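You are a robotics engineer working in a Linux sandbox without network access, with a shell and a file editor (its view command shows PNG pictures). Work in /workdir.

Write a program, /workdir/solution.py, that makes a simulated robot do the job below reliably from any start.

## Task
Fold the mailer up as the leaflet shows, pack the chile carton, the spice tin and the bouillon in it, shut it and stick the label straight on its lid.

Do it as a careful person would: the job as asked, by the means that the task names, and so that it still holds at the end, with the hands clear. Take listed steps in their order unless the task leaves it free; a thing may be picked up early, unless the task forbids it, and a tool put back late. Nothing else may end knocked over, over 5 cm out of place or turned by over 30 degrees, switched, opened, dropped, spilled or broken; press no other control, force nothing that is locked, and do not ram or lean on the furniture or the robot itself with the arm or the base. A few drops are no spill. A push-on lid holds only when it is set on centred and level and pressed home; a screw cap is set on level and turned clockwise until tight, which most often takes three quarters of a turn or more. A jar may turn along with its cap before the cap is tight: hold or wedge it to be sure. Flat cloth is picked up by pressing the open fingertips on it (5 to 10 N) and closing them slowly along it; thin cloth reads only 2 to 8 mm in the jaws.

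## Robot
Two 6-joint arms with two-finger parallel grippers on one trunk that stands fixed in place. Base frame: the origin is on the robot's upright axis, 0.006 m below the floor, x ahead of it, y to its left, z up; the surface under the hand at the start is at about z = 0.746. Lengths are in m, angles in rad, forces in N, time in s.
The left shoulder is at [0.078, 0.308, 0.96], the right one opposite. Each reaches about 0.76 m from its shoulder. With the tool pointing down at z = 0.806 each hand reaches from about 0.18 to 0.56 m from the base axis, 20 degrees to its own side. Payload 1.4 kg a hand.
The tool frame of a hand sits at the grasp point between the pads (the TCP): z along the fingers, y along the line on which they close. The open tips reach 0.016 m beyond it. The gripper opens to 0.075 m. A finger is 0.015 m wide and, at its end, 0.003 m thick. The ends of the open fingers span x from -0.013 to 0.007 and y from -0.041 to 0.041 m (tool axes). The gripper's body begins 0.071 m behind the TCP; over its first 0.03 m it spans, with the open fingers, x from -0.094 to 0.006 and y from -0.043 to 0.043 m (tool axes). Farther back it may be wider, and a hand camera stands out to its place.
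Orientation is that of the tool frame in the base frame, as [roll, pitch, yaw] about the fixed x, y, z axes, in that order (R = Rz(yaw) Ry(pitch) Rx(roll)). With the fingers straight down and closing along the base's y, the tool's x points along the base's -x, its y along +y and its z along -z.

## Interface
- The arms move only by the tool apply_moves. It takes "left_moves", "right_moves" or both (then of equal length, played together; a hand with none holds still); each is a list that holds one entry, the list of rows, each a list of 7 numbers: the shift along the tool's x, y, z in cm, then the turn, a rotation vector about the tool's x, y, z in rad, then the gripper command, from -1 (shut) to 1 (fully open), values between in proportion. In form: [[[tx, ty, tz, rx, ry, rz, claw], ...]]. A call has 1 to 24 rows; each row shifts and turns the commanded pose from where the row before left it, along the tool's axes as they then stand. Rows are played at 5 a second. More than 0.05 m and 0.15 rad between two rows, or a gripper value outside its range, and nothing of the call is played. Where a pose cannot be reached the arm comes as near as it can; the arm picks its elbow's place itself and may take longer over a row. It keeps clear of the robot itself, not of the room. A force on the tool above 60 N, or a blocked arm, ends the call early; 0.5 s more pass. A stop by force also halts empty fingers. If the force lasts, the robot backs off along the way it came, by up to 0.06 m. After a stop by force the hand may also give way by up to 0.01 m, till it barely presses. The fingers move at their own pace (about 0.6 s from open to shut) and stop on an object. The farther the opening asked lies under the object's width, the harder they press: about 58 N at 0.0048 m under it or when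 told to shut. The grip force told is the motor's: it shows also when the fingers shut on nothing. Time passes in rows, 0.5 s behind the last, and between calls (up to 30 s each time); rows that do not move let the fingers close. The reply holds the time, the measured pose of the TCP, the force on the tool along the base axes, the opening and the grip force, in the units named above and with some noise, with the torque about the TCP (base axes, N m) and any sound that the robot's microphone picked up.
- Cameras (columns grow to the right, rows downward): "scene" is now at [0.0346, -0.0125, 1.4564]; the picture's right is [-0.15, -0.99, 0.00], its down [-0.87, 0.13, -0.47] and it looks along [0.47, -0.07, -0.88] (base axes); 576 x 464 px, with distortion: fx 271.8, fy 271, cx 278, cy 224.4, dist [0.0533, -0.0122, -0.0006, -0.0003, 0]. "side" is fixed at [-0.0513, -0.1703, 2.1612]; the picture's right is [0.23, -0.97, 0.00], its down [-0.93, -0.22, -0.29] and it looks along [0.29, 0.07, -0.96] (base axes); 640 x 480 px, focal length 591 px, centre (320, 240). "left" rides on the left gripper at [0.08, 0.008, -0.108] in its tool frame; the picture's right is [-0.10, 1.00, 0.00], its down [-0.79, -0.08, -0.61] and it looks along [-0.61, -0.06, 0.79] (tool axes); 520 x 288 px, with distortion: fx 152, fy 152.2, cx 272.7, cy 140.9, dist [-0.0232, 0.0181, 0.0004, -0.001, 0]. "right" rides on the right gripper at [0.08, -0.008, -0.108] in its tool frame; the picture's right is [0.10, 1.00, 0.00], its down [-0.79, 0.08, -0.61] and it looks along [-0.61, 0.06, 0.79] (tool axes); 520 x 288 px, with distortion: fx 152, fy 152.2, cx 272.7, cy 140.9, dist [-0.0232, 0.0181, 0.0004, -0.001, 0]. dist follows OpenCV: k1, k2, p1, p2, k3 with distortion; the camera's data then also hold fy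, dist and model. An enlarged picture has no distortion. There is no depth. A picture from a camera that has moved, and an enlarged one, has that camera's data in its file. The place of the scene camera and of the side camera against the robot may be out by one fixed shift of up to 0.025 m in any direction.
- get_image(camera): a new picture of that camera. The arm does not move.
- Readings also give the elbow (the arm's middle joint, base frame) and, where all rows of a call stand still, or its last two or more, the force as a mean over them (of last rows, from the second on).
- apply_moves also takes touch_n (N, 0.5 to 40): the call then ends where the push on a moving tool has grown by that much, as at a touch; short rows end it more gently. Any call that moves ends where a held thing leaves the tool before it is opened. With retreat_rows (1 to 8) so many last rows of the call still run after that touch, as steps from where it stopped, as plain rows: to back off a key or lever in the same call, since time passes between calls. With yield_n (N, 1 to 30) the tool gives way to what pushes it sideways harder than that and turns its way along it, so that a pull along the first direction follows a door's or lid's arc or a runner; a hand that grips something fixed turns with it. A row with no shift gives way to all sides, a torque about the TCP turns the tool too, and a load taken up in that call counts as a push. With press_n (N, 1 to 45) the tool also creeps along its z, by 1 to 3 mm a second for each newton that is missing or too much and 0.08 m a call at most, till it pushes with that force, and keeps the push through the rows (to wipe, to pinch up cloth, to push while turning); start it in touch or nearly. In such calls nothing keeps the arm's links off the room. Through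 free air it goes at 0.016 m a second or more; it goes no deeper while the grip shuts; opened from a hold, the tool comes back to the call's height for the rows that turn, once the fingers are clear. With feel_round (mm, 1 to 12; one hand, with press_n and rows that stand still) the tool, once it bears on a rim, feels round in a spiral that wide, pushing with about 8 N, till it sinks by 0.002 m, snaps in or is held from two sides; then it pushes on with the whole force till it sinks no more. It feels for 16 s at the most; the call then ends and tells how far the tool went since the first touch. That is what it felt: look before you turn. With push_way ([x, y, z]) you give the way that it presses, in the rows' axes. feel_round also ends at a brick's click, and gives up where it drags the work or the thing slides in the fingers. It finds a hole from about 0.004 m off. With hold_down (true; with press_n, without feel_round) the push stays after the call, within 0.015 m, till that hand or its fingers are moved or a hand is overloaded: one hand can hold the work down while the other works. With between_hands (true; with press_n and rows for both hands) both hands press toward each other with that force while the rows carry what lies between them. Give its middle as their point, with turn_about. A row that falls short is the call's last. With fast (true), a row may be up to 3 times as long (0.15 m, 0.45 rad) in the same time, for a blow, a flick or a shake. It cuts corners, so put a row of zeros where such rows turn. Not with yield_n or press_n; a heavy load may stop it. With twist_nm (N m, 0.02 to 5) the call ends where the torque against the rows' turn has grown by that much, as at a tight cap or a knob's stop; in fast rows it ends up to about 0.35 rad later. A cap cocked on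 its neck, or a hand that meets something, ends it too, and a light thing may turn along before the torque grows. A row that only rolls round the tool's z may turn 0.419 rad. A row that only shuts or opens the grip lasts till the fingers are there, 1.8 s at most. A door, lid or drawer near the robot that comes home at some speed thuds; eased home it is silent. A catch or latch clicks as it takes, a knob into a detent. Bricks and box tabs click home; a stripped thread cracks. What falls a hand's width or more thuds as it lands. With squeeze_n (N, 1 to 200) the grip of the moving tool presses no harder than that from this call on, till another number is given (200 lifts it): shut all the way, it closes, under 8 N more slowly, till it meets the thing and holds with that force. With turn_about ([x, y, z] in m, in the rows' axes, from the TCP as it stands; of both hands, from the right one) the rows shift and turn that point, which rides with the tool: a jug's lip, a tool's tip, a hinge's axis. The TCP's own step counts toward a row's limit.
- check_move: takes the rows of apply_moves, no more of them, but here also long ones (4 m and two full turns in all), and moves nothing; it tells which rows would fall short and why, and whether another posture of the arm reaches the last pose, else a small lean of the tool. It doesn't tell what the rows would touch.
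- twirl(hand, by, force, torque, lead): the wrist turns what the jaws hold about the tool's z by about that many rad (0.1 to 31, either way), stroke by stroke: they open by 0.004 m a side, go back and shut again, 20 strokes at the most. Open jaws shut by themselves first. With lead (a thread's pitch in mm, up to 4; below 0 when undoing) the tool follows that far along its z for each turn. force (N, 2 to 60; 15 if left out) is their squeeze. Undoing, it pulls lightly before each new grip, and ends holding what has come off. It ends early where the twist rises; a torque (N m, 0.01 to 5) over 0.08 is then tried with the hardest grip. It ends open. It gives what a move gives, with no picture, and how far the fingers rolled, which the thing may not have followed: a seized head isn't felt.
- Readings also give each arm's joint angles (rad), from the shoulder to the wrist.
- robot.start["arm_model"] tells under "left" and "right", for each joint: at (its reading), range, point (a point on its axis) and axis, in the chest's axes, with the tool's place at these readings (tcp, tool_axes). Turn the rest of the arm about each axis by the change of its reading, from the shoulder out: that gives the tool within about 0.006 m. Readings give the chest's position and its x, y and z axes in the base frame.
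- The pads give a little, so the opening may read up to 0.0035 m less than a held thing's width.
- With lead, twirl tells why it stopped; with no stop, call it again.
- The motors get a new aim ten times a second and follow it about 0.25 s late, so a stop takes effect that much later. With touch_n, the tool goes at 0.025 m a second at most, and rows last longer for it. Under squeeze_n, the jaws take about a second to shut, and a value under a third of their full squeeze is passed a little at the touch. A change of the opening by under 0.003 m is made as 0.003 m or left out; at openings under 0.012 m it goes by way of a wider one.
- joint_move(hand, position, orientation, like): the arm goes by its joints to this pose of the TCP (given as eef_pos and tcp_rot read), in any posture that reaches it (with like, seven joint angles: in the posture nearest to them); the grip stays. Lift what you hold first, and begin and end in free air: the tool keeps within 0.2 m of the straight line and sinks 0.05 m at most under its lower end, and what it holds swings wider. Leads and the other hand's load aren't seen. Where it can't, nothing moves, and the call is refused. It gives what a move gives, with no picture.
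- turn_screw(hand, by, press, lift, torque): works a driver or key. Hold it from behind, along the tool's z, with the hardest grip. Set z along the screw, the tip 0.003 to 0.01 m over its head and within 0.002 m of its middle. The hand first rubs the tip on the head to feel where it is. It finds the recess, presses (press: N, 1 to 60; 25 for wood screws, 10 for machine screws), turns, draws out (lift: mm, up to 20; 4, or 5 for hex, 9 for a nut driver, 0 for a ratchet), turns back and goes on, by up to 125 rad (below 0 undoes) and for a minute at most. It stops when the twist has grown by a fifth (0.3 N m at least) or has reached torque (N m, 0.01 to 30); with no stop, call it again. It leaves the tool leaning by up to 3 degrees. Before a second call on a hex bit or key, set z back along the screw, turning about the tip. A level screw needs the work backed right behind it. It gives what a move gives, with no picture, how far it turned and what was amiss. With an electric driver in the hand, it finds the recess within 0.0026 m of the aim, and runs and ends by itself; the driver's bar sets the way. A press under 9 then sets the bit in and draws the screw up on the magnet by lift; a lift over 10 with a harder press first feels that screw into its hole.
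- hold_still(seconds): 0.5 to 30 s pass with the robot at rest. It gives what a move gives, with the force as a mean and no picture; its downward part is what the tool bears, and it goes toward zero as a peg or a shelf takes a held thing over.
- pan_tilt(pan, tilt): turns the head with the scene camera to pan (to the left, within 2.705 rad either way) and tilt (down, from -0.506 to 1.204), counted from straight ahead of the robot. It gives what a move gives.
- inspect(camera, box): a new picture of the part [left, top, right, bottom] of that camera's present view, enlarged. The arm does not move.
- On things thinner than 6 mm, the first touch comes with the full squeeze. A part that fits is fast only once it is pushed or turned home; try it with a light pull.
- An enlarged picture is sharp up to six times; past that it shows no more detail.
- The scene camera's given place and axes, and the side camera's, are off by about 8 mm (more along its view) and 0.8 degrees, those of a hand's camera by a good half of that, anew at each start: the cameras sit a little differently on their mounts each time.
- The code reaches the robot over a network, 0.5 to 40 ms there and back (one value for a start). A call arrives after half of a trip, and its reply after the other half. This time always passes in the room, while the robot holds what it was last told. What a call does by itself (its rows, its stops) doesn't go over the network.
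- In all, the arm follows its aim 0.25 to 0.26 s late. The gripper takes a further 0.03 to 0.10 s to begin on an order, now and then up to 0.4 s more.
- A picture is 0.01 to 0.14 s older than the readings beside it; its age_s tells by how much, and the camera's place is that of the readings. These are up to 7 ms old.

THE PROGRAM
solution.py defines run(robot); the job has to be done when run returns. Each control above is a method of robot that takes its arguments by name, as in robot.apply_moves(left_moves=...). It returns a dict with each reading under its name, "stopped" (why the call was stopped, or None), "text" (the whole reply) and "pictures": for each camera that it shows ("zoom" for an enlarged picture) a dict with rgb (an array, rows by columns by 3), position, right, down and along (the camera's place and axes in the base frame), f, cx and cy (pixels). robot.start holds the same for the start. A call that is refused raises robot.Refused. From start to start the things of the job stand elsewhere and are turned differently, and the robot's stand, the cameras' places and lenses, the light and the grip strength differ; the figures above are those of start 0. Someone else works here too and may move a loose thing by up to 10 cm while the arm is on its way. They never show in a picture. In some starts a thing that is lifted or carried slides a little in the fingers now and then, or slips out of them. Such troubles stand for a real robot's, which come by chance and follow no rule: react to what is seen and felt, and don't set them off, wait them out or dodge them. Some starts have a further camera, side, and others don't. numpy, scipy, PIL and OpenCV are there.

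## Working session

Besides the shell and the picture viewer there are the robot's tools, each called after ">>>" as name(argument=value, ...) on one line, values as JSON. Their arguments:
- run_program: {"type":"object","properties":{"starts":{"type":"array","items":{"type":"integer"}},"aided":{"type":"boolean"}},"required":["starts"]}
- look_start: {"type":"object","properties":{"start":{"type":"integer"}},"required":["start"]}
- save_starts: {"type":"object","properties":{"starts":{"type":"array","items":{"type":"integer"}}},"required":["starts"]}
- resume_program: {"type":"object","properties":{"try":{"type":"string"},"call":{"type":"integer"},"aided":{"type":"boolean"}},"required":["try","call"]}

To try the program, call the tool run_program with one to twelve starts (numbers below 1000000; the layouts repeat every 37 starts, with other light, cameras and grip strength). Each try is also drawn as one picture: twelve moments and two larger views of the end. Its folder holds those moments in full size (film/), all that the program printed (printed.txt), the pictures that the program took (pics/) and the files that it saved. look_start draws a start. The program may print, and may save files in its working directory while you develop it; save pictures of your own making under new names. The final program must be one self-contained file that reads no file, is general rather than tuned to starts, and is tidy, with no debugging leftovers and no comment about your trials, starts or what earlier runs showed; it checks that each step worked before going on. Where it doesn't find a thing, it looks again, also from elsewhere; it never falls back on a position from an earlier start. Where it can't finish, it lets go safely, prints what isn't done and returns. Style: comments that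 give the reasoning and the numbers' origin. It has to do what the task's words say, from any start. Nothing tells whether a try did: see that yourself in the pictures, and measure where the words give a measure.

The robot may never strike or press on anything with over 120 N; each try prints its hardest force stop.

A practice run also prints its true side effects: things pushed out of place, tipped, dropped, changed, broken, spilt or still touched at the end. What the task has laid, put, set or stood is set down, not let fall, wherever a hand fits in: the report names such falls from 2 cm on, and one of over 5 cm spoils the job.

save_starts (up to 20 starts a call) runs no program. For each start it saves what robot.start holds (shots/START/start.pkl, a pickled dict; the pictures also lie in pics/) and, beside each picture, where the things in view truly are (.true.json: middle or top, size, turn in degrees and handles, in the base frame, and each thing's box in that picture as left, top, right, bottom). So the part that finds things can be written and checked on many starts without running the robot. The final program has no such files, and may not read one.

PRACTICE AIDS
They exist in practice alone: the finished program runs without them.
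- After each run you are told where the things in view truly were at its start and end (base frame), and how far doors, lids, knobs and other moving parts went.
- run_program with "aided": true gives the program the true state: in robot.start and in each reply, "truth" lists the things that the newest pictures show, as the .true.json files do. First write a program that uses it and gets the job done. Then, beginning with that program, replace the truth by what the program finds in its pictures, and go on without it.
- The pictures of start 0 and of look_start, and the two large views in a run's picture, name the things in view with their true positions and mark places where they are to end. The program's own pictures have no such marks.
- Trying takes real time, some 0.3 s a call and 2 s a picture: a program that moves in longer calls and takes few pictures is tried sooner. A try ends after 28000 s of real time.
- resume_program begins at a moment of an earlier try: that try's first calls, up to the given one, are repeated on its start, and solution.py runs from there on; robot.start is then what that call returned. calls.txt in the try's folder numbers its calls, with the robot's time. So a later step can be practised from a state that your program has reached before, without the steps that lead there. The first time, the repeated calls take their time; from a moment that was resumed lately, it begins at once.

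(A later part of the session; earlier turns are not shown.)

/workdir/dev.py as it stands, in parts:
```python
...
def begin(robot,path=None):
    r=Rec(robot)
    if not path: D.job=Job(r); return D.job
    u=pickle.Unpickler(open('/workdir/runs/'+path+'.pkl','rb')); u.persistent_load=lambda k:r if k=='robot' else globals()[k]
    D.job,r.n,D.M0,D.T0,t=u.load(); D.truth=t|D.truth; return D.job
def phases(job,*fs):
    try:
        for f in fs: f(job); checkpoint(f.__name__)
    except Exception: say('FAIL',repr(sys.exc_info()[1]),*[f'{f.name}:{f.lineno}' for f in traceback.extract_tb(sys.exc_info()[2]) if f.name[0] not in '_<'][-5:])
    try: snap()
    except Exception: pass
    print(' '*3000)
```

```bash
cd /workdir && cat dev.py
```

```text
# ---------------------------------------------------------------- dev helpers
import pickle, os, time, sys, io, traceback
from PIL import Image
cv2.setNumThreads(1)
np.set_printoptions(precision=4, suppress=True, linewidth=170)
class D:
    job=None; T0=None; M0=None; k=0; out=None; truth={}; seen={}; dry=False; use_truth=False; quiet=False; keep=True; t0=time.process_time()
def say(*a,loud=False):
    t=' '.join(' '.join(str(x) for x in a).split())
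    if D.dry or loud: print(t)
    if not D.dry:
        D.out=D.out or open('log.txt','w'); D.out.write(t+'\n'); D.out.flush()
def extra(r): return [l for l in r['text'].split('\n') if l and not l.startswith(('time:','left_','right_','chest ','head pan','stops so far')) and 'joints allow' not in l]
class Rec:
    def __init__(s, robot, n=0):
        s.r = robot; s.start = robot.start; s.Refused = robot.Refused; s.n = n; s.last = robot.start; s.note(s.start)
    def note(s,r):
        if 'time' in r: s.time=r['time']
        for t in r.get('truth',()): D.truth[t['name']]=t|{'n':s.n}
    def __getattr__(s, name):
        def f(**k):
            try: r = getattr(s.r, name)(**k)
            except s.Refused as e: say('!! refused',s.n,name,e); raise
            if name=='check_move': return r
            s.n += 1; s.last = r; s.note(r); e=extra(r)
            if e and name not in ('get_image','inspect','pan_tilt'): say('!!',s.n,where(),*e)
            return r
        return f
def where():
    f=sys._getframe(1)
    while f and ('job' not in f.f_locals or f.f_code.co_name[0]=='<'): f=f.f_back
    return f.f_code.co_name if f else ''
SHORT={'front wall':'F','back wall':'B','lid':'lid','tuck flap':'tuck'}
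for _s in SIDES:
    for _a,_b in (('front ear','fe'),('back ear','be'),('outer wall','o'),('wall top','t'),('inner wall','i'),('lid wing','w')): SHORT[_s+' '+_a]=_s[0].upper()+_b
def read_pose(r,s): return frame(Rotation.from_euler('xyz',r[s+'_tcp_rot']).as_matrix(), r[s+'_eef_pos'])
def ints(v,k=1): return ','.join(str(int(round(x*k))) for x in v)
def changed(k,v):
    if isinstance(v,str) and D.seen.get(k)==v or not isinstance(v,str) and abs(D.seen.get(k,0)-v)<(1 if abs(v)<4 else 2.5): return False
    D.seen[k]=v; return True
def tru():
    t=D.truth; out=[]
    for n in ('mailer',*PACKS,'label','label feeder'):
        if n in t:
            m=t[n]; M=f"{n.split()[-1][:3].upper()}{ints(m['centre'],1000)}/{m['yaw']:.0f}/{m['tilt']}"
            if changed(n,M): out.append(M)
    return ' '.join(out+[f"{b}{t['mailer '+a]['now']:.{int(abs(t['mailer '+a]['now'])<4)}f}" for a,b in SHORT.items() if 'mailer '+a in t and changed(b,t['mailer '+a]['now'])])
def TM():
    t=D.truth; c=np.array(t['mailer']['centre']); a=[t['mailer']['yaw']*DEG]
    for n,o in (('right outer wall',0),('left outer wall',np.pi),('back wall',-np.pi/2),('front wall',np.pi/2)):
        if t.get('mailer '+n,{}).get('n')==t['mailer']['n']: d=t['mailer '+n]['pivot']-c; a.append(a[0]+wrap(np.arctan2(d[1],d[0])+o-a[0]))
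    return frame(turn(EZ,np.mean(a)),c)
def true_pose(n):
    t=D.truth[n]; return D.M0@inverse(D.T0)@(TM() if n=='mailer' else frame(turn(EZ,t['yaw']*DEG),t['centre']))
def show(tag,arms):
    j=D.job; M=j.mailer.pose; f=lambda T:carry(inverse(M),T[:3,3])*1000; r=j.hands.robot
    say(r.n,tag,*[f"{a.side[0]}{ints(f(a.goal))} e{ints(f(a.pose)-f(a.goal))} f{ints(a.force@M[:3,:3])}"+(f" w{a.width*1000:.1f}/{r.last[a.side+'_grip_force']:.0f}" if a.width>.001 and r.last.get(a.side+'_grip_force',0)>1.5 else '') for a in arms],'|',tru())
def save_pic(rgb,name=None):
    im=np.ascontiguousarray(rgb); n=D.job.hands.robot.n; cv2.putText(im,str(n),(5,25),0,.8,(255,255,0),2); D.k+=1; Image.fromarray(im).save(name or f's{D.k:02d}.png')
def snap(arm=None,at=(0,20,30),w=260):
    j=D.job; v=j.eyes.view(arm,None if arm and w==260 else carry(j.mailer.pose,np.array(at)*MM)+w*MM*BALL); save_pic(np.uint8(np.clip(v.rgb*220,0,255)))
def hook(owner,name):
    def deco(f):
        old=getattr(owner,name) if owner else globals()[name]; g=lambda *a,**k:f(old,*a,**k)
        setattr(owner,name,g) if owner else globals().__setitem__(name,g)
    return deco
@hook(Hands,'move')
def _(old,s,paths,**k):
    st=old(s,paths,**k)
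    if not D.dry and (st or not k.get('by_joints')): show(where(),paths)
    elif not D.dry and (t:=tru()): say(s.robot.n,where(),'travel |',t)
    return st
@hook(Mover,'plan')
def _(old,s,m,beside=None):
    t=time.process_time(); c=old(s,m,beside)
    if m.free and c>8 and (D.dry or not D.quiet): say('plan',m.arm.side[0],m.make.__qualname__.replace('.<locals>.make',''),' '.join(f'{k}={v:.2g}' if abs(v)<1 else f'{k}={v:.0f}' for k,v in m.settings.items()),'|',*[f'{SHORT.get(k,k)}:{v:.0f}' for k,v in s.strains(m.arm,m.steps(),m.touch,beside).items() if v>1],f'({time.process_time()-t:.0f}s)')
    return c
@hook(Mover,'easiest')
def _(old,s,ms):
    D.quiet=True; c,m=old(s,ms); D.quiet=False
    if not D.dry and c>5: say('easiest',m.arm.side[0],m.make.__qualname__.split('.')[0],ints(m.settings.values()),*[f'{SHORT.get(k,k)}:{v:.0f}' for k,v in s.strains(m.arm,m.steps(),m.touch).items() if v>1])
    return c,m
@hook(None,'choose_work_place')
def _(old,*a): T=old(*a); t=ints(place_of(T)*(100,100,1/DEG)); changed('place',t) and say('place',t); return T
_print=print
def print(*a,**k):
    if not D.dry and str(a[0]).strip() and sys._getframe(1).f_code.co_name!='say': say('>>',*a)
    _print(*a,**k)
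@hook(Mover,'travel')
def _(old,s,arm,*a,**k):
    st=old(s,arm,*a,**k)
    if s.travelled>8: say('travel strain',where(),arm.side[0],round(s.travelled))
    return st
D.lags={}
@hook(Mover,'travel')
def _(old,s,arm,*a,**k):
    old(s,arm,*a,**k)
    if k.get('rest',0)>=2 and not D.dry: D.lags.setdefault(arm.side,[]).append((arm.chain.solve(arm.command)[0]-arm.q,arm.way,arm.q,arm.weight_torques(arm.q))); pickle.dump(D.lags,open('lags.pkl','wb'))
@hook(Job,'recheck')
def _(old,s,name,camera=None,*a,**k):
    ok=old(s,name,camera,*a,**k); e=''
    if ok and name in D.truth and D.M0 is not None: T=s.room.things[name].pose; G=inverse(true_pose(name))@T; e=f'err {ints(G[:3,3],1000)}/{wrap(place_of(G)[2]/DEG,180):.0f}'
    if not D.dry: say(s.hands.robot.n,'recheck',name,camera and camera.side,ok,f'{D.match:.2f}',e)
    return ok
@hook(None,'likeness')
def _(old,*a): D.match=old(*a); return D.match
@hook(None,'seek_leaflet')
def _(old,*a): r=old(*a); say('leaflet',f'{r[0]:.2f}',ints(r[1].pose[:3,3],1000)); return r
@hook(None,'fit_errors')
def _(old,shots,*a):
    M=old(shots,*a); say('calibrated on',len(shots),'shots')
    if 'mailer' in D.truth: D.M0,D.T0=M,TM(); say('gauge',ints(place_of(inverse(D.T0)@M)*(1000,1000,1/DEG)),round((M-D.T0)[2,3]*1000))
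    return M
@hook(None,'fit_mailer')
def _(old,view,mailer,creases,unsure):
    t=time.process_time(); match,seen=old(view,mailer,creases,unsure); n=D.job.hands.robot.n; e=[]; true=None
    if D.M0 is not None and D.job.room.slack==0 and D.truth['mailer']['n']==n:
        true=Mailer(true_pose('mailer'),{k:D.truth['mailer '+k]['now'] for k in SHORT if 'mailer '+k in D.truth}); g=place_of(inverse(true.pose)@seen.pose)*(1000,1000,1/DEG)
        if np.abs(g*(1,1,3)).max()>1.5: e.append(f'{g[0]:.1f},{g[1]:.1f}/{g[2]:.1f}')
        tot=lambda m,k:m.angles[k]+m.angles[k.replace('inner wall','wall top')]*('inner' in k)
        e+=[f'{SHORT[k]}{tot(true,k):.0f}{tot(seen,k)-tot(true,k):+.0f}' for k in creases if abs(tot(seen,k)-tot(true,k))>(2 if 'wall' in k else 4)]
    if e or match<.93: say(n,'look',f'{match:.2f}',*e)
    if true is None: say(n,'seen',f'{match:.2f}',ints(place_of(seen.pose)*(1000,1000,1/DEG)),*[f'{SHORT[k]}{seen.angles[k]:.0f}' for k in creases if changed('s'+k,seen.angles[k])])
    if D.keep:
        d=dict(view.__dict__); d['rgb']=cv2.imencode('.png',np.uint8(np.round(view.rgb*(view.white+1))))[1]; d['open']=cv2.imencode('.png',np.uint8(view.open*255))[1]
        pickle.dump((d,mailer.__dict__,creases,unsure,true and true.__dict__),open(f'look{n:03d}.pkl','wb'))
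    if D.use_truth and true:
        for k in SIDES: true.angles[k+' wall top']=true.angles[k+' inner wall']=(true.angles[k+' wall top']+true.angles[k+' inner wall'])/2
        return 1,true
    return match,seen
class _P(pickle.Pickler):
    def persistent_id(s,o):
        if isinstance(o,Rec): return 'robot'
        if isinstance(o,type) and globals().get(o.__name__) is o and o is not Rotation: return o.__name__
def checkpoint(name):
    j=D.job; r=j.hands.robot
    for v in j.eyes.whole.values(): v.rgb=v.open=None
    if not D.dry: _P(open(name+'.pkl','wb')).dump((j,r.n,D.M0,D.T0,D.truth))
    say(f'== {name} call {r.n} t{r.time:.0f} cpu{time.process_time()-D.t0:.0f}')
def begin(robot,path=None):
    r=Rec(robot)
    if not path: D.job=Job(r); return D.job
    u=pickle.Unpickler(open('/workdir/runs/'+path+'.pkl','rb')); u.persistent_load=lambda k:r if k=='robot' else globals()[k]
    D.job,r.n,D.M0,D.T0,t=u.load(); D.truth=t|D.truth; return D.job
def phases(job,*fs):
    try:
        for f in fs: f(job); checkpoint(f.__name__)
    except Exception: say('FAIL',repr(sys.exc_info()[1]),*[f'{f.name}:{f.lineno}' for f in traceback.extract_tb(sys.exc_info()[2]) if f.name[0] not in '_<'][-5:])
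    try: snap()
    except Exception: pass
    print(' '*3000)
```

```bash
cd /workdir && cat src/47_job.py
```

```text
# ---------------------------------------------- keeping track of the things

ROUGH_TABLE = 0.742     # from the robot's description, to about 0.01 m; the calibration measures it


class Job(Mover):
    """Moves the arms, and keeps up what is known of the mailer and of the things around it."""

    def __init__(self, robot):
        super().__init__(Hands(robot), Room(Mailer(frame(pos=ROUGH_TABLE * EZ)), ROUGH_TABLE))
        self.eyes = Eyes(self.hands, self.room)
        self.covered = set()        # creases that no longer show
        self.work_place = None      # the pose in which the blank is to be folded

    def lookouts(self):
        """Cameras to look with (None is the head's): as they stand, and then with each hand somewhere else."""
        yield from (None, self.left, self.right)
        for shift in ((0.02, 0.2, 0), (0.14, -0.04, 0), (-0.02, -0.1, 0.03)):
            for arm in (self.left, self.right):
                self.travel(arm, shifted(self.rest_pose(arm), np.multiply(shift, (1, arm.sign, 1))))
                yield from (None, arm)

    def recheck(self, name, camera=None, thing=None):
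        """Look closely where a thing is thought to be, and tell whether it is there; None if that place is hidden."""
        thing = thing or self.room.things[name]
        view = self.eyes.view(camera, thing.corners(0.03), [name])
        if name in PACKS:
            shown, (match, pose) = share_shown(view, thing), fit_pack(view, name, thing)
        else:
            shown, (match, pose) = share_shown(view, thing.label()), fit_feeder(view, thing)
        if shown > 0.6 and match > 0.75:
            self.room.things[name] = type(thing)(pose, 2 * thing.half)
        return bool(match > 0.75) if shown > 0.6 else None

    def update(self, name):
        if self.recheck(name) is False:
            self.find(name)
            self.park(self.left, self.right)

    def find(self, name):
        """Find a pack or the feeder, wherever it is."""
        if name in self.room.things and self.recheck(name):
            return
        for camera in self.lookouts():
            view = self.eyes.view(camera, wanted=[name])
            score, thing = seek_pack(view, self.room.table, name, PACKS[name]) if name in PACKS else seek_feeder(view, self.room.table)
            if score > 0.5 and self.recheck(name, camera, thing):
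                return
        raise Trouble(f"the {name} is not to be seen")

    def find_leaflet(self):
        """It only has to be kept clear of: if it does not show, it is not where the hands work."""
        sightings = []
        for camera in (None, self.right):
            view = self.eyes.view(camera, wanted=["leaflet"])
            view.open *= 1 - cv2.dilate(view.paint(self.mailer.looks(view.pose[:3, 3])), np.ones((9, 9)))
            sightings.append(seek_leaflet(view, self.room.table))
        score, leaflet = max(sightings, key=lambda sighting: sighting[0])
        if score > 0.33:
            self.room.things["leaflet"] = leaflet

    def look(self, expected={}):
        """Measure the mailer's place and creases. `expected` are the angles of those that were just worked."""
        mailer = self.mailer
        mailer.angles |= expected
        standing = {flap.name for flap in raised_flaps(mailer)} | set(expected)
        creases = [name for name in PANELS if name in standing - self.covered and "wall top" not in name]
        for _ in range(3):
            view = self.eyes.view(points=around(mailer.corners(), 0.03))
            match, seen = fit_mailer(view, mailer, creases, [name for name in creases if name in expected])
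            if match > 0.85:
                mailer.pose, mailer.angles = seen.pose, seen.angles
                return
            mailer.pose = seek_mailer(self.eyes.view(), mailer, (place_of(mailer.pose), (0.15, 0.15, 60 * DEG)))[1]
        raise Trouble("the mailer does not look as it should")

    def look_if_still(self):
        """Look again once a hand has arrived: someone may have moved the mailer meanwhile."""
        before = self.mailer.pose
        self.look()
        if np.linalg.norm(place_of(inverse(before) @ self.mailer.pose) * (1, 1, 0.1)) > 0.012:
            raise Trouble("the mailer has moved")


def insist(job, what, done, act, creases=(), tries=3):
    """Do a step, and again as long as the pictures do not show it done. `creases` are those that it may move."""
    for _ in range(tries):
        if done():
            return
        try:
            act()
        except Trouble as trouble:
            print(f"While trying to {what}: {trouble}.")
        job.withdraw(job.left, job.right)
        job.look({name: job.mailer.angles[name] for name in creases})
    if not done():
        raise Trouble(f"could not {what}")


def survey(job):
    """Find everything roughly, with the hands out of the view."""
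    job.hands.move({arm: Step(job.rest_pose(arm), opening=0) for arm in (job.left, job.right)}, pace=0.04, by_joints=True)
    job.hands.robot.pan_tilt(pan=0, tilt=1.05)
    job.wait(1)
    for camera in job.lookouts():
        score, job.mailer.pose = seek_mailer(job.eyes.view(camera), job.mailer, ANYWHERE)
        if score > 0.65:
            break
    else:
        raise Trouble("the flat mailer is not to be seen")
    job.find_leaflet()
    job.find("label feeder")
    job.park(job.left, job.right)


def viewing_poses(job, arm, count):
    """Poses of a hand, as varied as those it will work in, from which its camera sees much of the blank's outline."""
    random, poses = np.random.default_rng(1), []
    outline, view = carry(job.mailer.pose, EDGE_POINTS), job.eyes.view(arm)
    for _ in range(4000):
        along = np.multiply(random.uniform((-0.5, -0.4, -1), (0.8, 1, -1)), (1, arm.sign, 1))
        at = random.uniform((0.27, -0.24, 0.065), (0.54, 0.03, 0.13)) * (1, arm.sign, 1) + job.mailer.pose[:3, 3] * (0, 0.6, 1)
        pose = frame(pointing(along, turn(EZ, arm.sign * random.uniform(-1.2, 2.4)) @ -EX), at)
        shown = view.shows(view.project(outline, pose @ arm.mount), 10) & (np.linalg.norm(outline - at, axis=1) < 0.32)
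        if shown.sum() > 130 and sum(job.strains(arm, [Step(pose)]).values()) == 0:
            poses.append(pose)
        if len(poses) == count:
            break
    return poses


def photograph_blank(job, arm):
    """Shots of the blank for fit_errors, and where the fingers' end shows in them."""
    poses, shots, views, correction = viewing_poses(job, arm, 18), [], [], NO_MOVE
    while poses:
        job.travel(arm, poses.pop(np.argmin([np.abs(arm.roughly(pose)[0] - arm.aim).max() for pose in poses])), rest=2)
        view = job.eyes.view(arm)
        view.pose = view.told @ correction
        views.append(view)
        spread = locate_camera(view, job.mailer)
        if spread is not None:
            correction = inverse(view.told) @ view.pose
            shots.append((arm, arm.q, arm.way, inverse(job.mailer.pose) @ view.pose, spread))
    job.park(arm)
    if len(shots) < 10:
        raise Trouble(f"the {arm.side} camera does not show the flat mailer clearly")
    corner = np.array([5.5, 0, -0.5]) * MM      # the fingers' foremost point as the camera sees them
    return shots, (corner, view.ray(finger_apex(views, view.project(corner, arm.mount))))


def calibrate(job):
    """The fingertips are up to 20 mm from where they are read, and the card's edge is 3 mm high. So the flat blank serves
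    as a pattern to measure the errors of both arms and of the head's camera."""
    mailer, arms = job.mailer, (job.left, job.right)
    job.look()
    before = mailer.corners()
    taken = {arm: photograph_blank(job, arm) for arm in arms}
    job.look()
    if np.abs(mailer.corners() - before).max() > 2 * MM:
        raise Trouble("the mailer was moved while it served as a pattern")
    measured = fit_errors([shot for arm in arms for shot in taken[arm][0]], mailer.pose, {arm: taken[arm][1] for arm in arms})
    mailer.pose, job.eyes.fix = measured, measured @ inverse(mailer.pose) @ job.eyes.fix
    for arm in arms:
        arm.goal = arm.true_pose(arm.aim, arm.way)
    view = job.eyes.view(points=around(mailer.corners(), 0.02))
    if locate_camera(view, mailer) is None:
        raise Trouble("the head's camera does not show the flat mailer clearly")
    job.eyes.fix = view.pose @ inverse(job.eyes.whole["scene"].told)
    job.room.table, job.room.slack = mailer.pose[2, 3] - CARD / 2, 0
    job.room.things.clear()
    job.find_leaflet()
    for name in ("label feeder", *PACKS):
        job.find(name)
    job.park(*arms)
```

```bash
cd /workdir && cat > exp/k3.py <<'E'
def run(robot):
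    s=os.path.basename(os.getcwd()).split('_')[1]
    j=begin(robot,f'057_{s}/ears')
    phases(j, sides, packing, lid_flaps, shutting, labelling)
E
./mk exp/k3.py; sed -n 215,392p src/50_fold.py
```

```text
        now = job.mailer.angles["back wall"]
        steps = moved([at(now - 7, load=0, out=out) for out in (100, 0)], 0)
        steps += [at(back, load=min((back - now) / 35, 1)) for back in (55, 70, 85, 100, 115, 130) if back > now]
        return steps + at(148).held(15) + [at(120, load=0.7), at(105, load=0.4), at(90, load=0.2), at(73, load=0), at(73, load=0, out=100)]

    return Fold(job.left, make, {"left lid wing": 120, "lid": 40}, {"back wall": 83, "lid": 0, "left back ear": -5, "right back ear": -5},
                76, ahead=(10, 0, 35), last_ahead=(-10, -25, 15), down=(0.5, 0.2, 0.9))


def ear_push(job, arm, end):
    """Push an ear round with the shut fingers; `end` is -1 at the front wall and 1 at the back wall.
    The push is low and far out: higher up it would tip the wall, till the ear's corner locked on the card below."""
    mailer, name = job.mailer, f"{arm.side} {'front' if end < 0 else 'back'} ear"

    def make(**leans):
        def behind(angle, force=0.0, up=0):
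            ear = mailer.folded({name: angle})[name]
            at = carry(ear, np.array([arm.sign * 151, end * 88, -6]) * MM) / MM
            return Step(mailer.hand(at + up * EZ, swayed(arm, leans, angle / 155)), mailer.way(force * ear[:3, 2]), 0,
                        folds={name: max(angle, now)})

        now = mailer.angles[name]
        *pushes, last = (behind(angle, 1.4) for angle in np.linspace(now, 157, 7))
        return [behind(now - 25, up=55), behind(now - 25), *pushes, *last.held(4), behind(118), behind(76), behind(76, up=55)]

    return Fold(arm, make, {f"{arm.side} front ear": 60, f"{arm.side} back ear": 60, name: 3}, {name: 90}, 72,
                **swaying(out=(20, 0, 55), back=(10, -25, 35), spin=(0, -90, 130)))


def back_wall_nudge(job, arm):
    """Folding the ears has drawn the back wall outward, which lifts them too high for the side walls to close over
    them. A folded crease stays where it is put within some degrees, so a nudge at the top sets it upright again."""
    mailer = job.mailer

    def make(x, out, back, spin):
        def behind(angle, load=0, up=0):
            folds = {"back wall": max(angle, now), "lid": 14 * load, "tuck flap": 4 * load}
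            at = carry(mailer.folded(folds | {"back wall": angle})["tuck flap"], np.array([arm.sign * x, 298, -6]) * MM) / MM
            return Step(mailer.hand(at + up * EZ, leaning(arm, out, back, spin)), mailer.way(-0.55 * load * EY), 0, 2, folds)

        now = mailer.angles["back wall"]
        clear = min(now, 85) - 5
        return [behind(clear, up=35), behind(clear), *behind(93 + 3 * fold.tries, 1).held(1), behind(clear), behind(clear, up=35)]

    def play(job, arm, steps):
        job.move(arm, steps)
        fold.least -= 3     # what a nudge cannot give has to do

    fold = Fold(arm, make, {"tuck flap": 35}, {"back wall": 87}, 86, play, x=(72, 40, 74), out=(40, 0, 70), back=(10, -15, 40), spin=(0, -90, 130))
    return fold


def side_folds(arm, outer, rolled):
    return {arm.side + " outer wall": outer, arm.side + " wall top": rolled / 2, arm.side + " inner wall": rolled / 2}


def on_inner_wall(outer, rolled, along):
    """Where (mm out and up) a point on the inner wall's back is, so far from its crease, and the wall's heading."""
    heading = outer + rolled
    return (103.3, 0) + np.sum([polar(63, outer), polar(6.9, outer + rolled / 2), polar(along, heading),
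                                polar(2.5, heading - 90)], axis=0), heading


def side_lift(job, arm):
    """Raise a side's outer wall, with the inner wall as its handle."""
    def make(y, lean):
        edge = Edge(job.mailer, (arm.sign * 234.7, y), -arm.sign * EX, -EY)

        def under(outer, load=1.0, up=0):
            rolled = 0.8 * load * min(outer, 36)
            (x, z), heading = on_inner_wall(outer, rolled, 45)
            return edge.step(234.7 - x, max(z - np.interp(heading, (10, 45), (12, 0)), 3) + up,
                             polar(2.2 * load * min(outer / 31, 1), 90 - heading), np.clip(105 - heading, 10, 45),
                             np.interp(outer, (0, 60), (0, lean)), 1, side_folds(arm, outer, rolled))

        return (prising(edge, 5, 22, 0.7) + [edge.step(3, 5, (2, 1), 25)] + [under(outer) for outer in (12, 25, 40, 58, 75)]
                + under(90).held(3) + [under(72, 0.6), under(54, 0.2), under(54, 0.2, 45)])

    return Fold(arm, make, {arm.side + " inner wall": 60}, side_folds(arm, 54, 8), 30, prise_and_fold, y=(-3, -10, 10), lean=(18, 0, 35))


def side_roll(job, arm):
    """Roll an inner wall over the ears with the inner finger; the outer one comes down behind the outer wall."""
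    mailer = job.mailer

    def make(y, back):
        def finger(x, z, out, opening, which):
            rot = leaning(arm, out, back)
            return mailer.hand((arm.sign * x, y, z), rot, (0, np.sign(rot[0, 1]) * arm.sign * which * opening / 2, 0))

        def over(outer, rolled, load=1.0, off=0):
            (x, z), heading = on_inner_wall(outer, rolled, np.interp(rolled, (110, 156), (46, 56)))
            x, z = np.add((x, z), polar(off, heading - 90))
            opening = min(np.interp(heading, (100, 150), (30, 72)), np.interp(heading, (180, 215), (122 if fresh else 107, 107)) - x * (heading > 140))
            # At last the outer finger takes the sideways part of the push.
            sideways, upward = polar(load * np.interp(rolled, (0, 40, 180), (0, 2.5, 3.5)), heading + 90)
            return Step(finger(x, z, np.interp(heading, (100, 180, 240), (30, 15, 3)), opening, -1),
                        mailer.way((arm.sign * min(sideways, 0), 0, upward)), opening * MM, 2, side_folds(arm, outer, rolled))

        def behind(outer):
            x, z = np.add((103.3, 0), polar(54, outer - 3))
            return Step(finger(x, z, 42, 56, 1), NO_PUSH, 0.056, 2, side_folds(arm, outer, rolled))

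        outer, top, inner = (mailer.angles[name] for name in side_folds(arm, 0, 0))
        rolled = top + inner
        fresh = rolled < 45
        if fresh:
            steps = [over(outer, rolled, 0, 20), over(outer, rolled, 0, 3), over((outer + 90) / 2, rolled + 15, 0.7)]
        else:       # it has sprung open again, and would now run into the ears if the outer wall were not set up first
            steps = [behind(angle) for angle in np.linspace(outer - 12, 92, 4)]
        steps += [over(90, angle) for angle in np.linspace(max(rolled, 30), 156, 8)]
        return steps + [Step(finger(100, z, 0, 0, 0), NO_PUSH, 0.03, 3, side_folds(arm, 90, 180)) for z in (12, 90)]

    # Unless the tabs are in their slots, the outer wall springs back to about 50 degrees.
    touch = dict.fromkeys([*side_folds(arm, 0, 0), arm.side + " front ear", arm.side + " back ear"], 80)
    return Fold(arm, make, touch, side_folds(arm, 90, 180), 80, roll_and_lock, y=(-5, -30, 10), back=(15, 0, 30))


def roll_and_lock(job, arm, steps):
    def squeeze(step, force):
        if job.hands.move({arm: step}, rest=5, squeeze_n=force):     # the robot may take the layers' snapping together for a loss
            job.move(arm, [step], rest=5)

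    *rolling, low, high = steps
    clicks, arm.holding = job.hands.clicks, True
    job.move(arm, rolling, rest=0)
    if arm.pose[2, 3] > arm.goal[2, 3] + 0.03:
        raise Trouble("the inner wall has caught on an ear")
    # The tabs jam on the floor 20 mm short of their slots. Pulling up and rocking the hand lifts them along.
    for out in (6, -4, 9, -6, 12, -6, 12):
        squeeze(Step(frame(turn(job.mailer.way(EY), arm.sign * out * DEG) @ low.pose[:3, :3], low.pose[:3, 3]), 11 * EZ, 0, 3), 200)
        if arm.width < 0.0112:      # three layers of card
            # The inner wall gets the most of a downward push just as the loosening grip begins to slip.
            for force in (200, 30, 22, 16, 12):
                if job.hands.clicks < clicks + 2:       # one for each tab
                    squeeze(Step(low.pose, -24 * EZ, rows=3), force)
            break
    job.move(arm, [Step(step.pose, NO_PUSH, arm.width + 0.02, 3) for step in (low, high)])
    arm.holding = False


def press_tabs_home(job, arm):
    def make(out, spin):
        above, on = (job.mailer.hand((arm.sign * 98, 0, z), leaning(arm, out, 0, spin)) for z in (90, 66))
        return [Step(above, opening=0.03), Step(on, rows=4), *Step(on, -22 * EZ, rows=4).held(1), Step(on, NO_PUSH, rows=3), Step(above)]

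    job.perform(Manoeuvre(arm, make, dict.fromkeys(PANELS, 10), out=(0, -10, 20), spin=(90, 75, 105)))


def front_wall(job):
    fold_in_turn(job, pressing((0, -60, 40), (10, -10, 45), 30), front_wall_lift(job))


def back_wall(job):
    insist(job, "lift the back wall", lambda: job.mailer.angles["back wall"] > 22, lambda: start_back_wall(job), ["back wall", "left lid wing"])
    fold_in_turn(job, pressing((138, 125, 160), (0, -30, 30), 30), back_wall_push(job))


ON_FLOOR = pressing((0, -60, 60), (0, -35, 35), 20)


def ears(job):
    for arm in (job.right, job.left):
        fold_in_turn(job, ON_FLOOR, *(ear_push(job, arm, end) for end in (-1, 1)))


def sides(job):
    for arm in (job.right, job.left):
        clicks = job.hands.clicks
        fold_in_turn(job, ON_FLOOR, side_lift(job, arm))
        fold_in_turn(job, by_front_wall, back_wall_nudge(job, arm), side_roll(job, arm))
        if job.hands.clicks < clicks + 2:
            press_tabs_home(job, arm)
        locked = side_folds(arm, 90, 180) | {f"{arm.side} {end} ear": 90 for end in ("front", "back")}
        job.mailer.angles |= locked
        job.covered |= set(locked)
```

>>> resume_program(try="057_start31", call=275, aided=true)

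```text
start 31: the program ran to its end; ended at 984 s after 204 calls; force stops 0; side effects: none; picture: runs/059_start31/film.png
truly, at the start (base frame, m): mailer middle [0.431, -0.006, 0.738], turned -78.0 degrees; chile carton middle [0.421, 0.431, 0.745], turned -58.0 degrees; mailer inside top [0.435, -0.005, 0.739], turned -78.0 degrees; spice tin middle [0.374, 0.313, 0.745], turned -20.0 degrees; bouillon middle [0.228, -0.37, 0.744], turned -90.0 degrees; label middle [0.389, -0.405, 0.811], turned -94.0 degrees; mailer right front ear middle [0.362, -0.152, 0.738], turned to -0.0 degrees (shut 90.0, open 0.0); mailer right outer wall middle [0.458, -0.138, 0.738], turned to 0.0 degrees (shut 90.0, open 0.0); mailer right wall top middle [0.465, -0.172, 0.738], turned to 0.0 degrees (shut 90.0, open 0.0); mailer right inner wall middle [0.472, -0.206, 0.738], turned to 0.0 degrees (shut 90.0, open 0.0); mailer front wall middle [0.335, -0.025, 0.738], turned to 0.0 degrees (shut 90.0, open 0.0); mailer left front ear middle [0.31, 0.102, 0.738], turned to -0.0 degrees (shut 90.0, open 0.0); mailer left wall top middle [0.397, 0.161, 0.738], turned to 0.0 degrees (shut 90.0, open 0.0); mailer left inner wall middle [0.39, 0.194, 0.738], turned to 0.0 degrees (shut 90.0, open 0.0); mailer left outer wall middle [0.404, 0.126, 0.738], turned to 0.0 degrees (shut 90.0, open 0.0); mailer right back ear middle [0.552, -0.114, 0.738], turned to 0.0 degrees (shut 90.0, open 0.0)
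truly, at the end (base frame, m): mailer middle [0.435, 0.021, 0.738], turned -100.0 degrees; chile carton middle [0.446, 0.078, 0.748], turned -11.0 degrees; mailer inside top [0.439, 0.02, 0.739], turned -100.0 degrees; spice tin middle [0.436, 0.022, 0.748], turned -3.0 degrees; bouillon middle [0.228, -0.37, 0.744], turned -90.0 degrees; label middle [0.389, -0.405, 0.811], turned -94.0 degrees; label feeder middle [0.422, -0.408, 0.774], turned -94.0 degrees; mailer left front ear middle [0.416, 0.126, 0.769], turned to 89.6 degrees (shut 90.0, open 0.0); mailer left wall top middle [0.452, 0.12, 0.802], turned to 69.5 degrees (shut 90.0, open 0.0); mailer left lid wing middle [0.505, 0.108, 0.87], turned to 76.1 degrees (shut 90.0, open 0.0); mailer left outer wall middle [0.453, 0.123, 0.77], turned to 89.8 degrees (shut 90.0, open 0.0); mailer left inner wall middle [0.451, 0.116, 0.772], turned to 108.7 degrees (shut 90.0, open 0.0); mailer right lid wing middle [0.491, -0.106, 0.867], turned to 0.9 degrees (shut 90.0, open 0.0); mailer left back ear middle [0.489, 0.113, 0.769], turned to 89.6 degrees (shut 90.0, open 0.0); mailer right wall top middle [0.418, -0.078, 0.802], turned to 79.2 degrees (shut 90.0, open 0.0); mailer right front ear middle [0.381, -0.071, 0.769], turned to 89.6 degrees (shut 90.0, open 0.0)
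truly, parts that move: mailer right front ear turns from 90 (shut) to 0 (open) degrees: -0 at the start, -20.7 to 163.8 on the way, 89.6 at the end; mailer right outer wall turns from 90 (shut) to 0 (open) degrees: 0 at the start, -0.1 to 92.7 on the way, 89.6 at the end; mailer right wall top turns from 90 (shut) to 0 (open) degrees: 0 at the start, 0 to 98.1 on the way, 79.2 at the end; mailer right inner wall turns from 90 (shut) to 0 (open) degrees: 0 at the start, 0 to 110.6 on the way, 100 at the end; mailer front wall turns from 90 (shut) to 0 (open) degrees: 0 at the start, 0 to 143.8 on the way, 88.8 at the end; mailer left front ear turns from 90 (shut) to 0 (open) degrees: -0 at the start, -20.7 to 161.2 on the way, 89.6 at the end; mailer left wall top turns from 90 (shut) to 0 (open) degrees: 0 at the start, 0 to 99.2 on the way, 69.5 at the end; mailer left inner wall turns from 90 (shut) to 0 (open) degrees: 0 at the start, 0 to 110.2 on the way, 108.7 at the end
```

```bash
cd /workdir && ./sm; W=140 ./lg 31 385 | grep -v "^plan" | head -120
```

```text
## runs/059_start31: place 41,3,-88;!! 305 play the left forearm leant on something, up to 5 N;!! 318 squeeze heard: click, click;place 41,0,-88;!! 357 squeeze left hand out of reach, approached as far as the arm can: row 6 (row 6: the arm would meet the robot's body; short ;!! 360 squeeze left hand out of reach, approached as far as the arm can: row 3 (row 3: the arm would meet the robot's body; short ;>> fold the back wall and the left outer wall: out of reach.;[sides 370];!! 425 pick_up right hand out of reach, approached as far as the arm can: row 3 (row 3: the arm would meet the robot's body; short;>> pack the bouillon: out of reach.;>> pack the bouillon: the bouillon has moved.;FAIL Trouble('could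 not pack the bouillon') phases:2512 packing:1633 insist:1313;
385 put_in travel | CAR420,60,835/0/16
387 put_in l-48,2,41 e-1,-2,-2 f0,0,0 w50.5/10 | CAR419,82,779/0/16
391 put_in l-53,2,16 e-1,-1,0 f1,-1,1 w50.5/11 | CAR421,88,755/0/17
392 put_in l-53,2,16 e-2,0,0 f0,-1,1 | CAR421,91,748/0/0
393 put_in l-27,2,107 e1,5,0 f-1,0,-2 |
394 insist l-27,2,137 e0,4,0 f0,0,-2 |
396 look 0.95 lid-6+4 Lw74-42
397 recheck chile carton None True 0.94 err -5,0,7/1
398 recheck spice tin None True 0.90 err 0,2,0/2
401 recheck spice tin left True 0.90 err 2,2,0/-0
402 pick_up l-464,-130,7 e2,-3,-2 f1,0,1 |
403 pick_up l-464,-130,7 e2,-3,-3 f0,0,2 w51.6/5 | TIN297,500,745/47/0
404 pick_up l-464,-130,32 e0,1,0 f0,0,-2 w51.3/10 | TIN301,503,774/48/1
405 put_in l-464,-130,97 e-3,3,1 f0,0,-2 w51.3/10 | TIN302,507,840/48/1
406 put_in travel | MAI435,21,738/-100/0 CAR446,75,748/-10/0 TIN430,26,823/5/6
408 put_in l11,4,33 e-1,-2,-4 f0,0,0 w49.3/6 | TIN430,26,765/5/5
412 put_in l2,4,9 e12,0,8 f3,0,2 w48.1/7 | TIN433,21,757/2/15
413 put_in l2,4,9 e8,1,8 f3,1,0 | CAR446,77,748/-10/0 TIN436,20,748/-2/0
414 put_in l1,4,100 e7,1,4 f0,-1,-1 | CAR446,78,748/-11/0 TIN436,22,748/-3/0 Lw76
415 insist l1,4,130 e7,1,4 f0,0,0 |
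417 look 0.93 1.1,0.8/0.7 tuck1-6 Lw76-32
418 recheck spice tin None True 0.94 err -1,1,-1/-0
419 recheck bouillon None True 0.95 err 2,1,1/1
424 recheck bouillon right True 0.97 err 4,1,1/0
!! 425 pick_up right hand out of reach, approached as far as the arm can: row 3 (row 3: the arm would meet the robot's body; short by 0.004 
426 pick_up r419,-145,21 e0,0,0 f-1,0,-1 |
>> While trying to pack the bouillon: out of reach.
427 insist r419,-145,51 e-1,8,2 f1,0,-1 |
429 look 0.95 Lw76-19
430 recheck bouillon None True 0.95 err 2,1,1/0
435 recheck bouillon right None 0.98
>> While trying to pack the bouillon: the bouillon has moved.
436 insist r422,-136,82 e1,7,4 f0,0,-2 |
438 look 0.96 Lw76-6
439 recheck bouillon None True 0.95 err 2,1,1/1
444 recheck bouillon right None 0.98
>> While trying to pack the bouillon: the bouillon has moved.
445 insist r422,-137,82 e-1,7,3 f-1,0,-1 |
448 recheck bouillon None True 0.95 err 2,1,1/1
453 recheck bouillon right None 0.98
>> While trying to pack the bouillon: the bouillon has moved.
454 insist r421,-138,82 e1,7,3 f0,0,-1 |
457 recheck bouillon None True 0.95 err 2,1,1/1
462 recheck bouillon right None 0.98
>> While trying to pack the bouillon: the bouillon has moved.
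463 insist r421,-138,82 e0,7,2 f1,-1,-1 |
466 recheck bouillon None True 0.95 err 2,1,1/1
468 recheck bouillon right None 0.96
>> While trying to pack the bouillon: the bouillon has moved.
469 insist r421,-138,82 e0,8,3 f1,0,-1 |
472 recheck bouillon None True 0.95 err 2,1,1/1
474 recheck bouillon right None 0.98
>> While trying to pack the bouillon: the bouillon has moved.
475 insist r421,-138,82 e-1,7,2 f0,0,-1 |
478 recheck bouillon None True 0.95 err 2,1,1/0
FAIL Trouble('could not pack the bouillon') phases:2512 packing:1633 insist:1313
```

```bash
cd /workdir && cat src/49_packs.py
```

```text
# -------------------------------------------------------- handling the packs

def pack_grip(pack, back, skew=0):
    """The hand's pose in a pack's frame: it leans back along the pack, with the fingertips 8 mm over the table."""
    return frame(turn(EZ, skew * DEG) @ turn(EY, back * DEG) @ pointing(-EZ, EX), (0, 0, max(8 * MM - pack.half[2], pack.half[2] - 0.02)))


def pack_pick(job, name, back):
    """The easiest way to pick up a pack: its strain and the manoeuvre. Closing fingers turn it if they come a little askew."""
    pack = job.room.things[name]

    def pick(arm, end):
        def make(back, skew):
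            at = pack.pose @ pack_grip(pack, back, end + skew)
            return [Step(shifted(at, 0.045 * EZ), opening=0.075), Step(at, rows=4), Step(shifted(at, 0.025 * EZ), rows=3)]

        return Manoeuvre(arm, make, {name: 40}, back=back, skew=(0, -18, 18))

    return job.easiest(pick(arm, end) for arm in (job.left, job.right) for end in (0, 180))


def pick_up(job, name, pick):
    """Take a pack, and give the hand's pose against it."""
    arm, pack = pick.arm, job.room.things[name]
    above, at, lifted = pick.steps()
    job.travel(arm, above.pose, above.opening, rest=2)
    job.hands.settle(arm, within=1.5 * MM)
    if not job.recheck(name, arm) or np.abs(job.room.things[name].corners() - pack.corners()).max() > 0.01:
        raise Trouble(f"the {name} has moved")
    job.move(arm, [at])
    job.grip(arm, 9)
    if abs(arm.width - 2 * pack.half[1]) > 0.008:
        raise Trouble(f"the fingers have missed the {name}")
    job.move(arm, [lifted])
    del job.room.things[name]
    return pack_grip(pack, pick.settings["back"])


def bare_table(job, arm):
    """A test for points: do all lie on bare table? That is as pale as it is round the mailer; the floor is darker."""
    def test(points):
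        return np.any([view.sample(view.project(points)[None], light) > 0.8 for view, light in seen], axis=0).all()

    seen = []
    for view in (job.eyes.view(), job.eyes.view(arm)):
        light = soft(view.rgb.min(-1)) * view.open
        around = view.sample(view.project(carry(job.mailer.pose, EDGE_POINTS + 0.03 * EDGE_NORMALS))[None], light)
        seen.append((view, light / max(np.percentile(around, 80), 0.75)))
    return test


def free_spots(job, name, arm, keep_out):
    """Poses on the table for a pack from which an arm can pack it, the nearest first."""
    pack, spots, is_bare = job.room.things[name], [], bare_table(job, arm)
    others = np.vstack([keep_out, *(carry(thing.pose, np.sign(BALL) * (thing.half + 0.02))
                                    for other, thing in job.room.things.items() if other != name)]) * (1, 1, 0)
    for heading, reach in product(range(-60, 61, 5), np.arange(0.28, 0.57, 0.02)):
        x, y = arm.chain.points[0, :2] + polar(reach, heading)
        spot = Block(on_table(x, y, (heading + 180) * DEG, job.room.table + pack.half[2]), 2 * pack.half)
        if spot.distance(others + spot.pose[2, 3] * EZ).min() > 0.022 and is_bare(carry(spot.pose, CUBE[::2] * pack.half)):
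            spots.append(spot.pose)
    return sorted(spots, key=lambda spot: np.linalg.norm(spot[:3, 3] - pack.pose[:3, 3]))


def shove(job, name):
    """Push a pack that no hand can take toward the middle of a hand's reach, with the shut fingers."""
    pack = job.room.things[name]

    def push(arm):
        radial = (pack.pose[:3, 3] - arm.chain.points[0]) * (1, 1, 0)
        wanted = 0.38 * unit(unit(radial) + 0.5 * EX) - radial
        # Pushed square on the middle of a side, it goes straight.
        way, half = max(((sign * pack.pose[:3, i], pack.half[i]) for i in (0, 1) for sign in (1, -1)), key=lambda side: side[0] @ wanted)

        def make(out, back, spin):
            rot, behind = turn(EZ, -np.pi / 2) @ leaning(arm, out, back, spin), pack.pose[:3, 3] - half * way + (0.009 - pack.half[2]) * EZ
            return [Step(frame(rot, behind + along * way + up * EZ), None, 0, rows) for along, up, rows in (
                (-0.03, 0.04, 1), (-0.03, 0, 4), (0.06, 0, 12), (0.04, 0.04, 3))]

        return Manoeuvre(arm, make, {name: 200}, out=(0, -60, 60), back=(0, -50, 62), spin=(0, -120, 120))

    job.perform(job.easiest(push(arm) for arm in (job.left, job.right))[1])


def set_aside(job, name, keep_out):
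    """Move a pack to where it is clear of some points and handy for packing; or at least toward that."""
    pack = job.room.things[name]
    strain, pick = pack_pick(job, name, (15, -30, 45))
    if strain > 12:
        return shove(job, name)
    arm, grip = pick.arm, pack_grip(pack, pick.settings["back"])
    ways = (spot @ frame(turn(EZ, end)) @ grip for spot in free_spots(job, name, arm, keep_out) for end in (0, np.pi))
    down = next((pose for pose in ways if sum(job.strains(arm, [Step(pose, opening=0.075)], {name: 200}).values()) < 3), None)
    if down is None:
        raise Trouble(f"there is no free place for the {name}")
    pick_up(job, name, pick)
    job.travel(arm, shifted(down, 0.025 * EZ))
    job.move(arm, [Step(shifted(down, -MM * EZ), rows=5)])
    job.room.things[name] = Block(down @ inverse(grip), 2 * pack.half)
    job.withdraw(arm)


# Where each pack is to lie (mm along the mailer's x): side by side, a fingertip apart, and 10 mm clear of where
# the lid's wings come down.
PACK_PLACES = {"chile carton": -53, "spice tin": 2, "bouillon": 56}


def pack_lowering(job, arm, name, size, grip):
    def make(lean):
        def at(x, z):
            """The fingers are thick at the height of the rim: beside a wall they lean away from it."""
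            tilt = -np.sign(x) * lean * DEG
            middle = (x * MM, 3 * MM, z * MM + (CARD + size[2] + size[1] * abs(tilt)) / 2)
            return job.mailer.pose @ frame(turn(EY, tilt) @ turn(EZ, -np.pi / 2), middle) @ grip

        x = PACK_PLACES[name]
        aside = 9 * (abs(x) < 20)
        return [Step(at(0.5 * x + aside, 80)), Step(at(0.9 * x + aside, 24)), Step(at(x + aside, 3), rows=3),
                Step(at(x, -1), rows=3), Step(at(x, -1), opening=size[1] + 0.005, rows=3),
                Step(at(0.9 * x, 24), rows=3), Step(at(0.5 * x, 90))]

    return Manoeuvre(arm, make, dict.fromkeys(PACKS, 60), lean=(0, 0, 16))


def put_in(job, name):
    # The hand leans back, or the fingers' slanting edge would meet the open lid.
    strain, pick = pack_pick(job, name, (29, 26, 46))
    if strain > 12:
        return set_aside(job, name, around(job.mailer.corners(), 0.04))
    arm, size = pick.arm, 2 * job.room.things[name].half
    grip = pick_up(job, name, pick)
    job.move(arm, [Step(shifted(arm.goal, 0.065 * EZ))], rest=0)
    job.travel(arm, job.steps_for(pack_lowering(job, arm, name, size, grip))[0].pose, rest=2)
    # It may have slid between the fingers on the way.
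    match, held = fit_pack(job.eyes.view(arm), name, Block(arm.pose @ inverse(grip), size), free=(0, 4))
    if match > 0.7:
        grip = shifted(grip, -(grip @ inverse(arm.pose) @ held)[0, 3] * EX)
    steps = job.steps_for(pack_lowering(job, arm, name, size, grip))
    job.move(arm, steps[:2])
    job.hands.settle(arm, within=1.5 * MM)
    job.move(arm, steps[2:4])
    job.move(arm, steps[4:5])
    arm.holding, job.room.things[name] = False, Block(steps[3].pose @ inverse(grip), size)
    job.room.things[name].pose[:3, :3] = turn(EZ, place_of(job.mailer.pose)[2] - np.pi / 2)
    job.move(arm, steps[5:], rest=0)


def is_packed(job, name):
    """Whether a pack lies on the floor, clear of the lid's wings and of its tuck flap."""
    job.find(name)
    x, y, _ = carry(inverse(job.mailer.pose), job.room.things[name].corners()).T / MM
    return np.abs(x).max() < 88 and -62 < y.min() and y.max() < 68 and abs(x.mean() - PACK_PLACES[name]) < 15


def packing(job):
    making_room(job)
    for name in PACKS:
        insist(job, f"pack the {name}", lambda: is_packed(job, name), lambda: put_in(job, name), tries=7)
    for name in PACKS:
        del job.room.things[name]
```

```bash
cd /workdir && W=220 ./lg 31 349 386 | grep -v "^plan" | head -70; grep "!! 425" runs/059_start31/log.txt
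```

```text
349 by_front_wall r25,-67,36 e2,-4,-6 f0,0,1 w2.3/36 | MAI412,37,738/-89/0 Ri100
350 by_front_wall r27,-71,30 e3,0,-2 f1,0,20 w2.3/36 |
353 roll_and_lock l-89,-16,13 e1,5,5 f-1,-2,4 | MAI414,36,738/-90/0 Lo90 Lt99 Li52
354 squeeze l-100,-16,12 e4,9,9 f0,0,-5 w19.4/48 | Lfe90 Lt84 Li83
355 squeeze l-100,-16,12 e6,12,11 f-8,-3,-4 w18.8/44 | MAI417,34,739/-91/0 Lt78 Li90
356 squeeze l-100,-16,12 e0,13,13 f6,1,-3 w10.7/56 | MAI421,36,742/-90/3 Lt70 Li109
!! 357 squeeze left hand out of reach, approached as far as the arm can: row 6 (row 6: the arm would meet the robot's body; short by 0.004 m and 0.017 rad)
359 squeeze r27,-68,30 e2,7,-2 f3,0,19 w2.3/36 | MAI421,36,738/-90/0
359 squeeze l-101,-14,10 e1,10,9 f-1,0,4 w8.4/47 |
!! 360 squeeze left hand out of reach, approached as far as the arm can: row 3 (row 3: the arm would meet the robot's body; short by 0.006 m and 0.017 rad)
362 squeeze r27,-68,30 e2,7,-2 f1,0,19 w2.3/35 | MAI421,37,738/-90/0
362 squeeze l-101,-13,14 e1,8,7 f0,0,4 w8.4/47 |
>> While trying to fold the back wall and the left outer wall: out of reach.
363 insist l-101,-13,99 e1,4,2 f0,0,-1 | Lw74
365 insist r27,-68,115 e-2,3,0 f0,-1,-1 | MAI419,36,738/-90/0 lid-6
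367 look 0.95 Li178-73 Lw74-51
369 press_tabs_home l-98,0,90 e1,-1,-6 f0,0,-1 |
== sides call 370 t809 cpu17
371 recheck bouillon None True 0.95 err 2,1,1/1
372 recheck chile carton None True 0.98 err -1,0,1/-0
373 recheck label feeder None True 0.99 err 0,2,0/-0
374 recheck spice tin None True 0.90 err 0,2,0/1
375 recheck chile carton None True 0.98 err -1,0,1/-0
379 recheck chile carton left True 0.99 err -1,0,1/-0
380 pick_up l-397,-1,7 e-2,0,-1 f0,1,2 |
381 pick_up l-397,-1,7 e-2,0,-1 f0,0,1 w50.5/11 |
382 pick_up l-397,-1,32 e0,-2,-3 f0,0,-2 w50.5/11 | CAR419,431,768/-58/0
383 put_in l-397,-1,97 e-3,2,-1 f0,0,-1 w50.5/11 | CAR423,433,836/-58/1
385 put_in travel | CAR420,60,835/0/16
!! 425 pick_up right hand out of reach, approached as far as the arm can: row 3 (row 3: the arm would meet the robot's body; short by 0.004 m and 0.0 rad)
```

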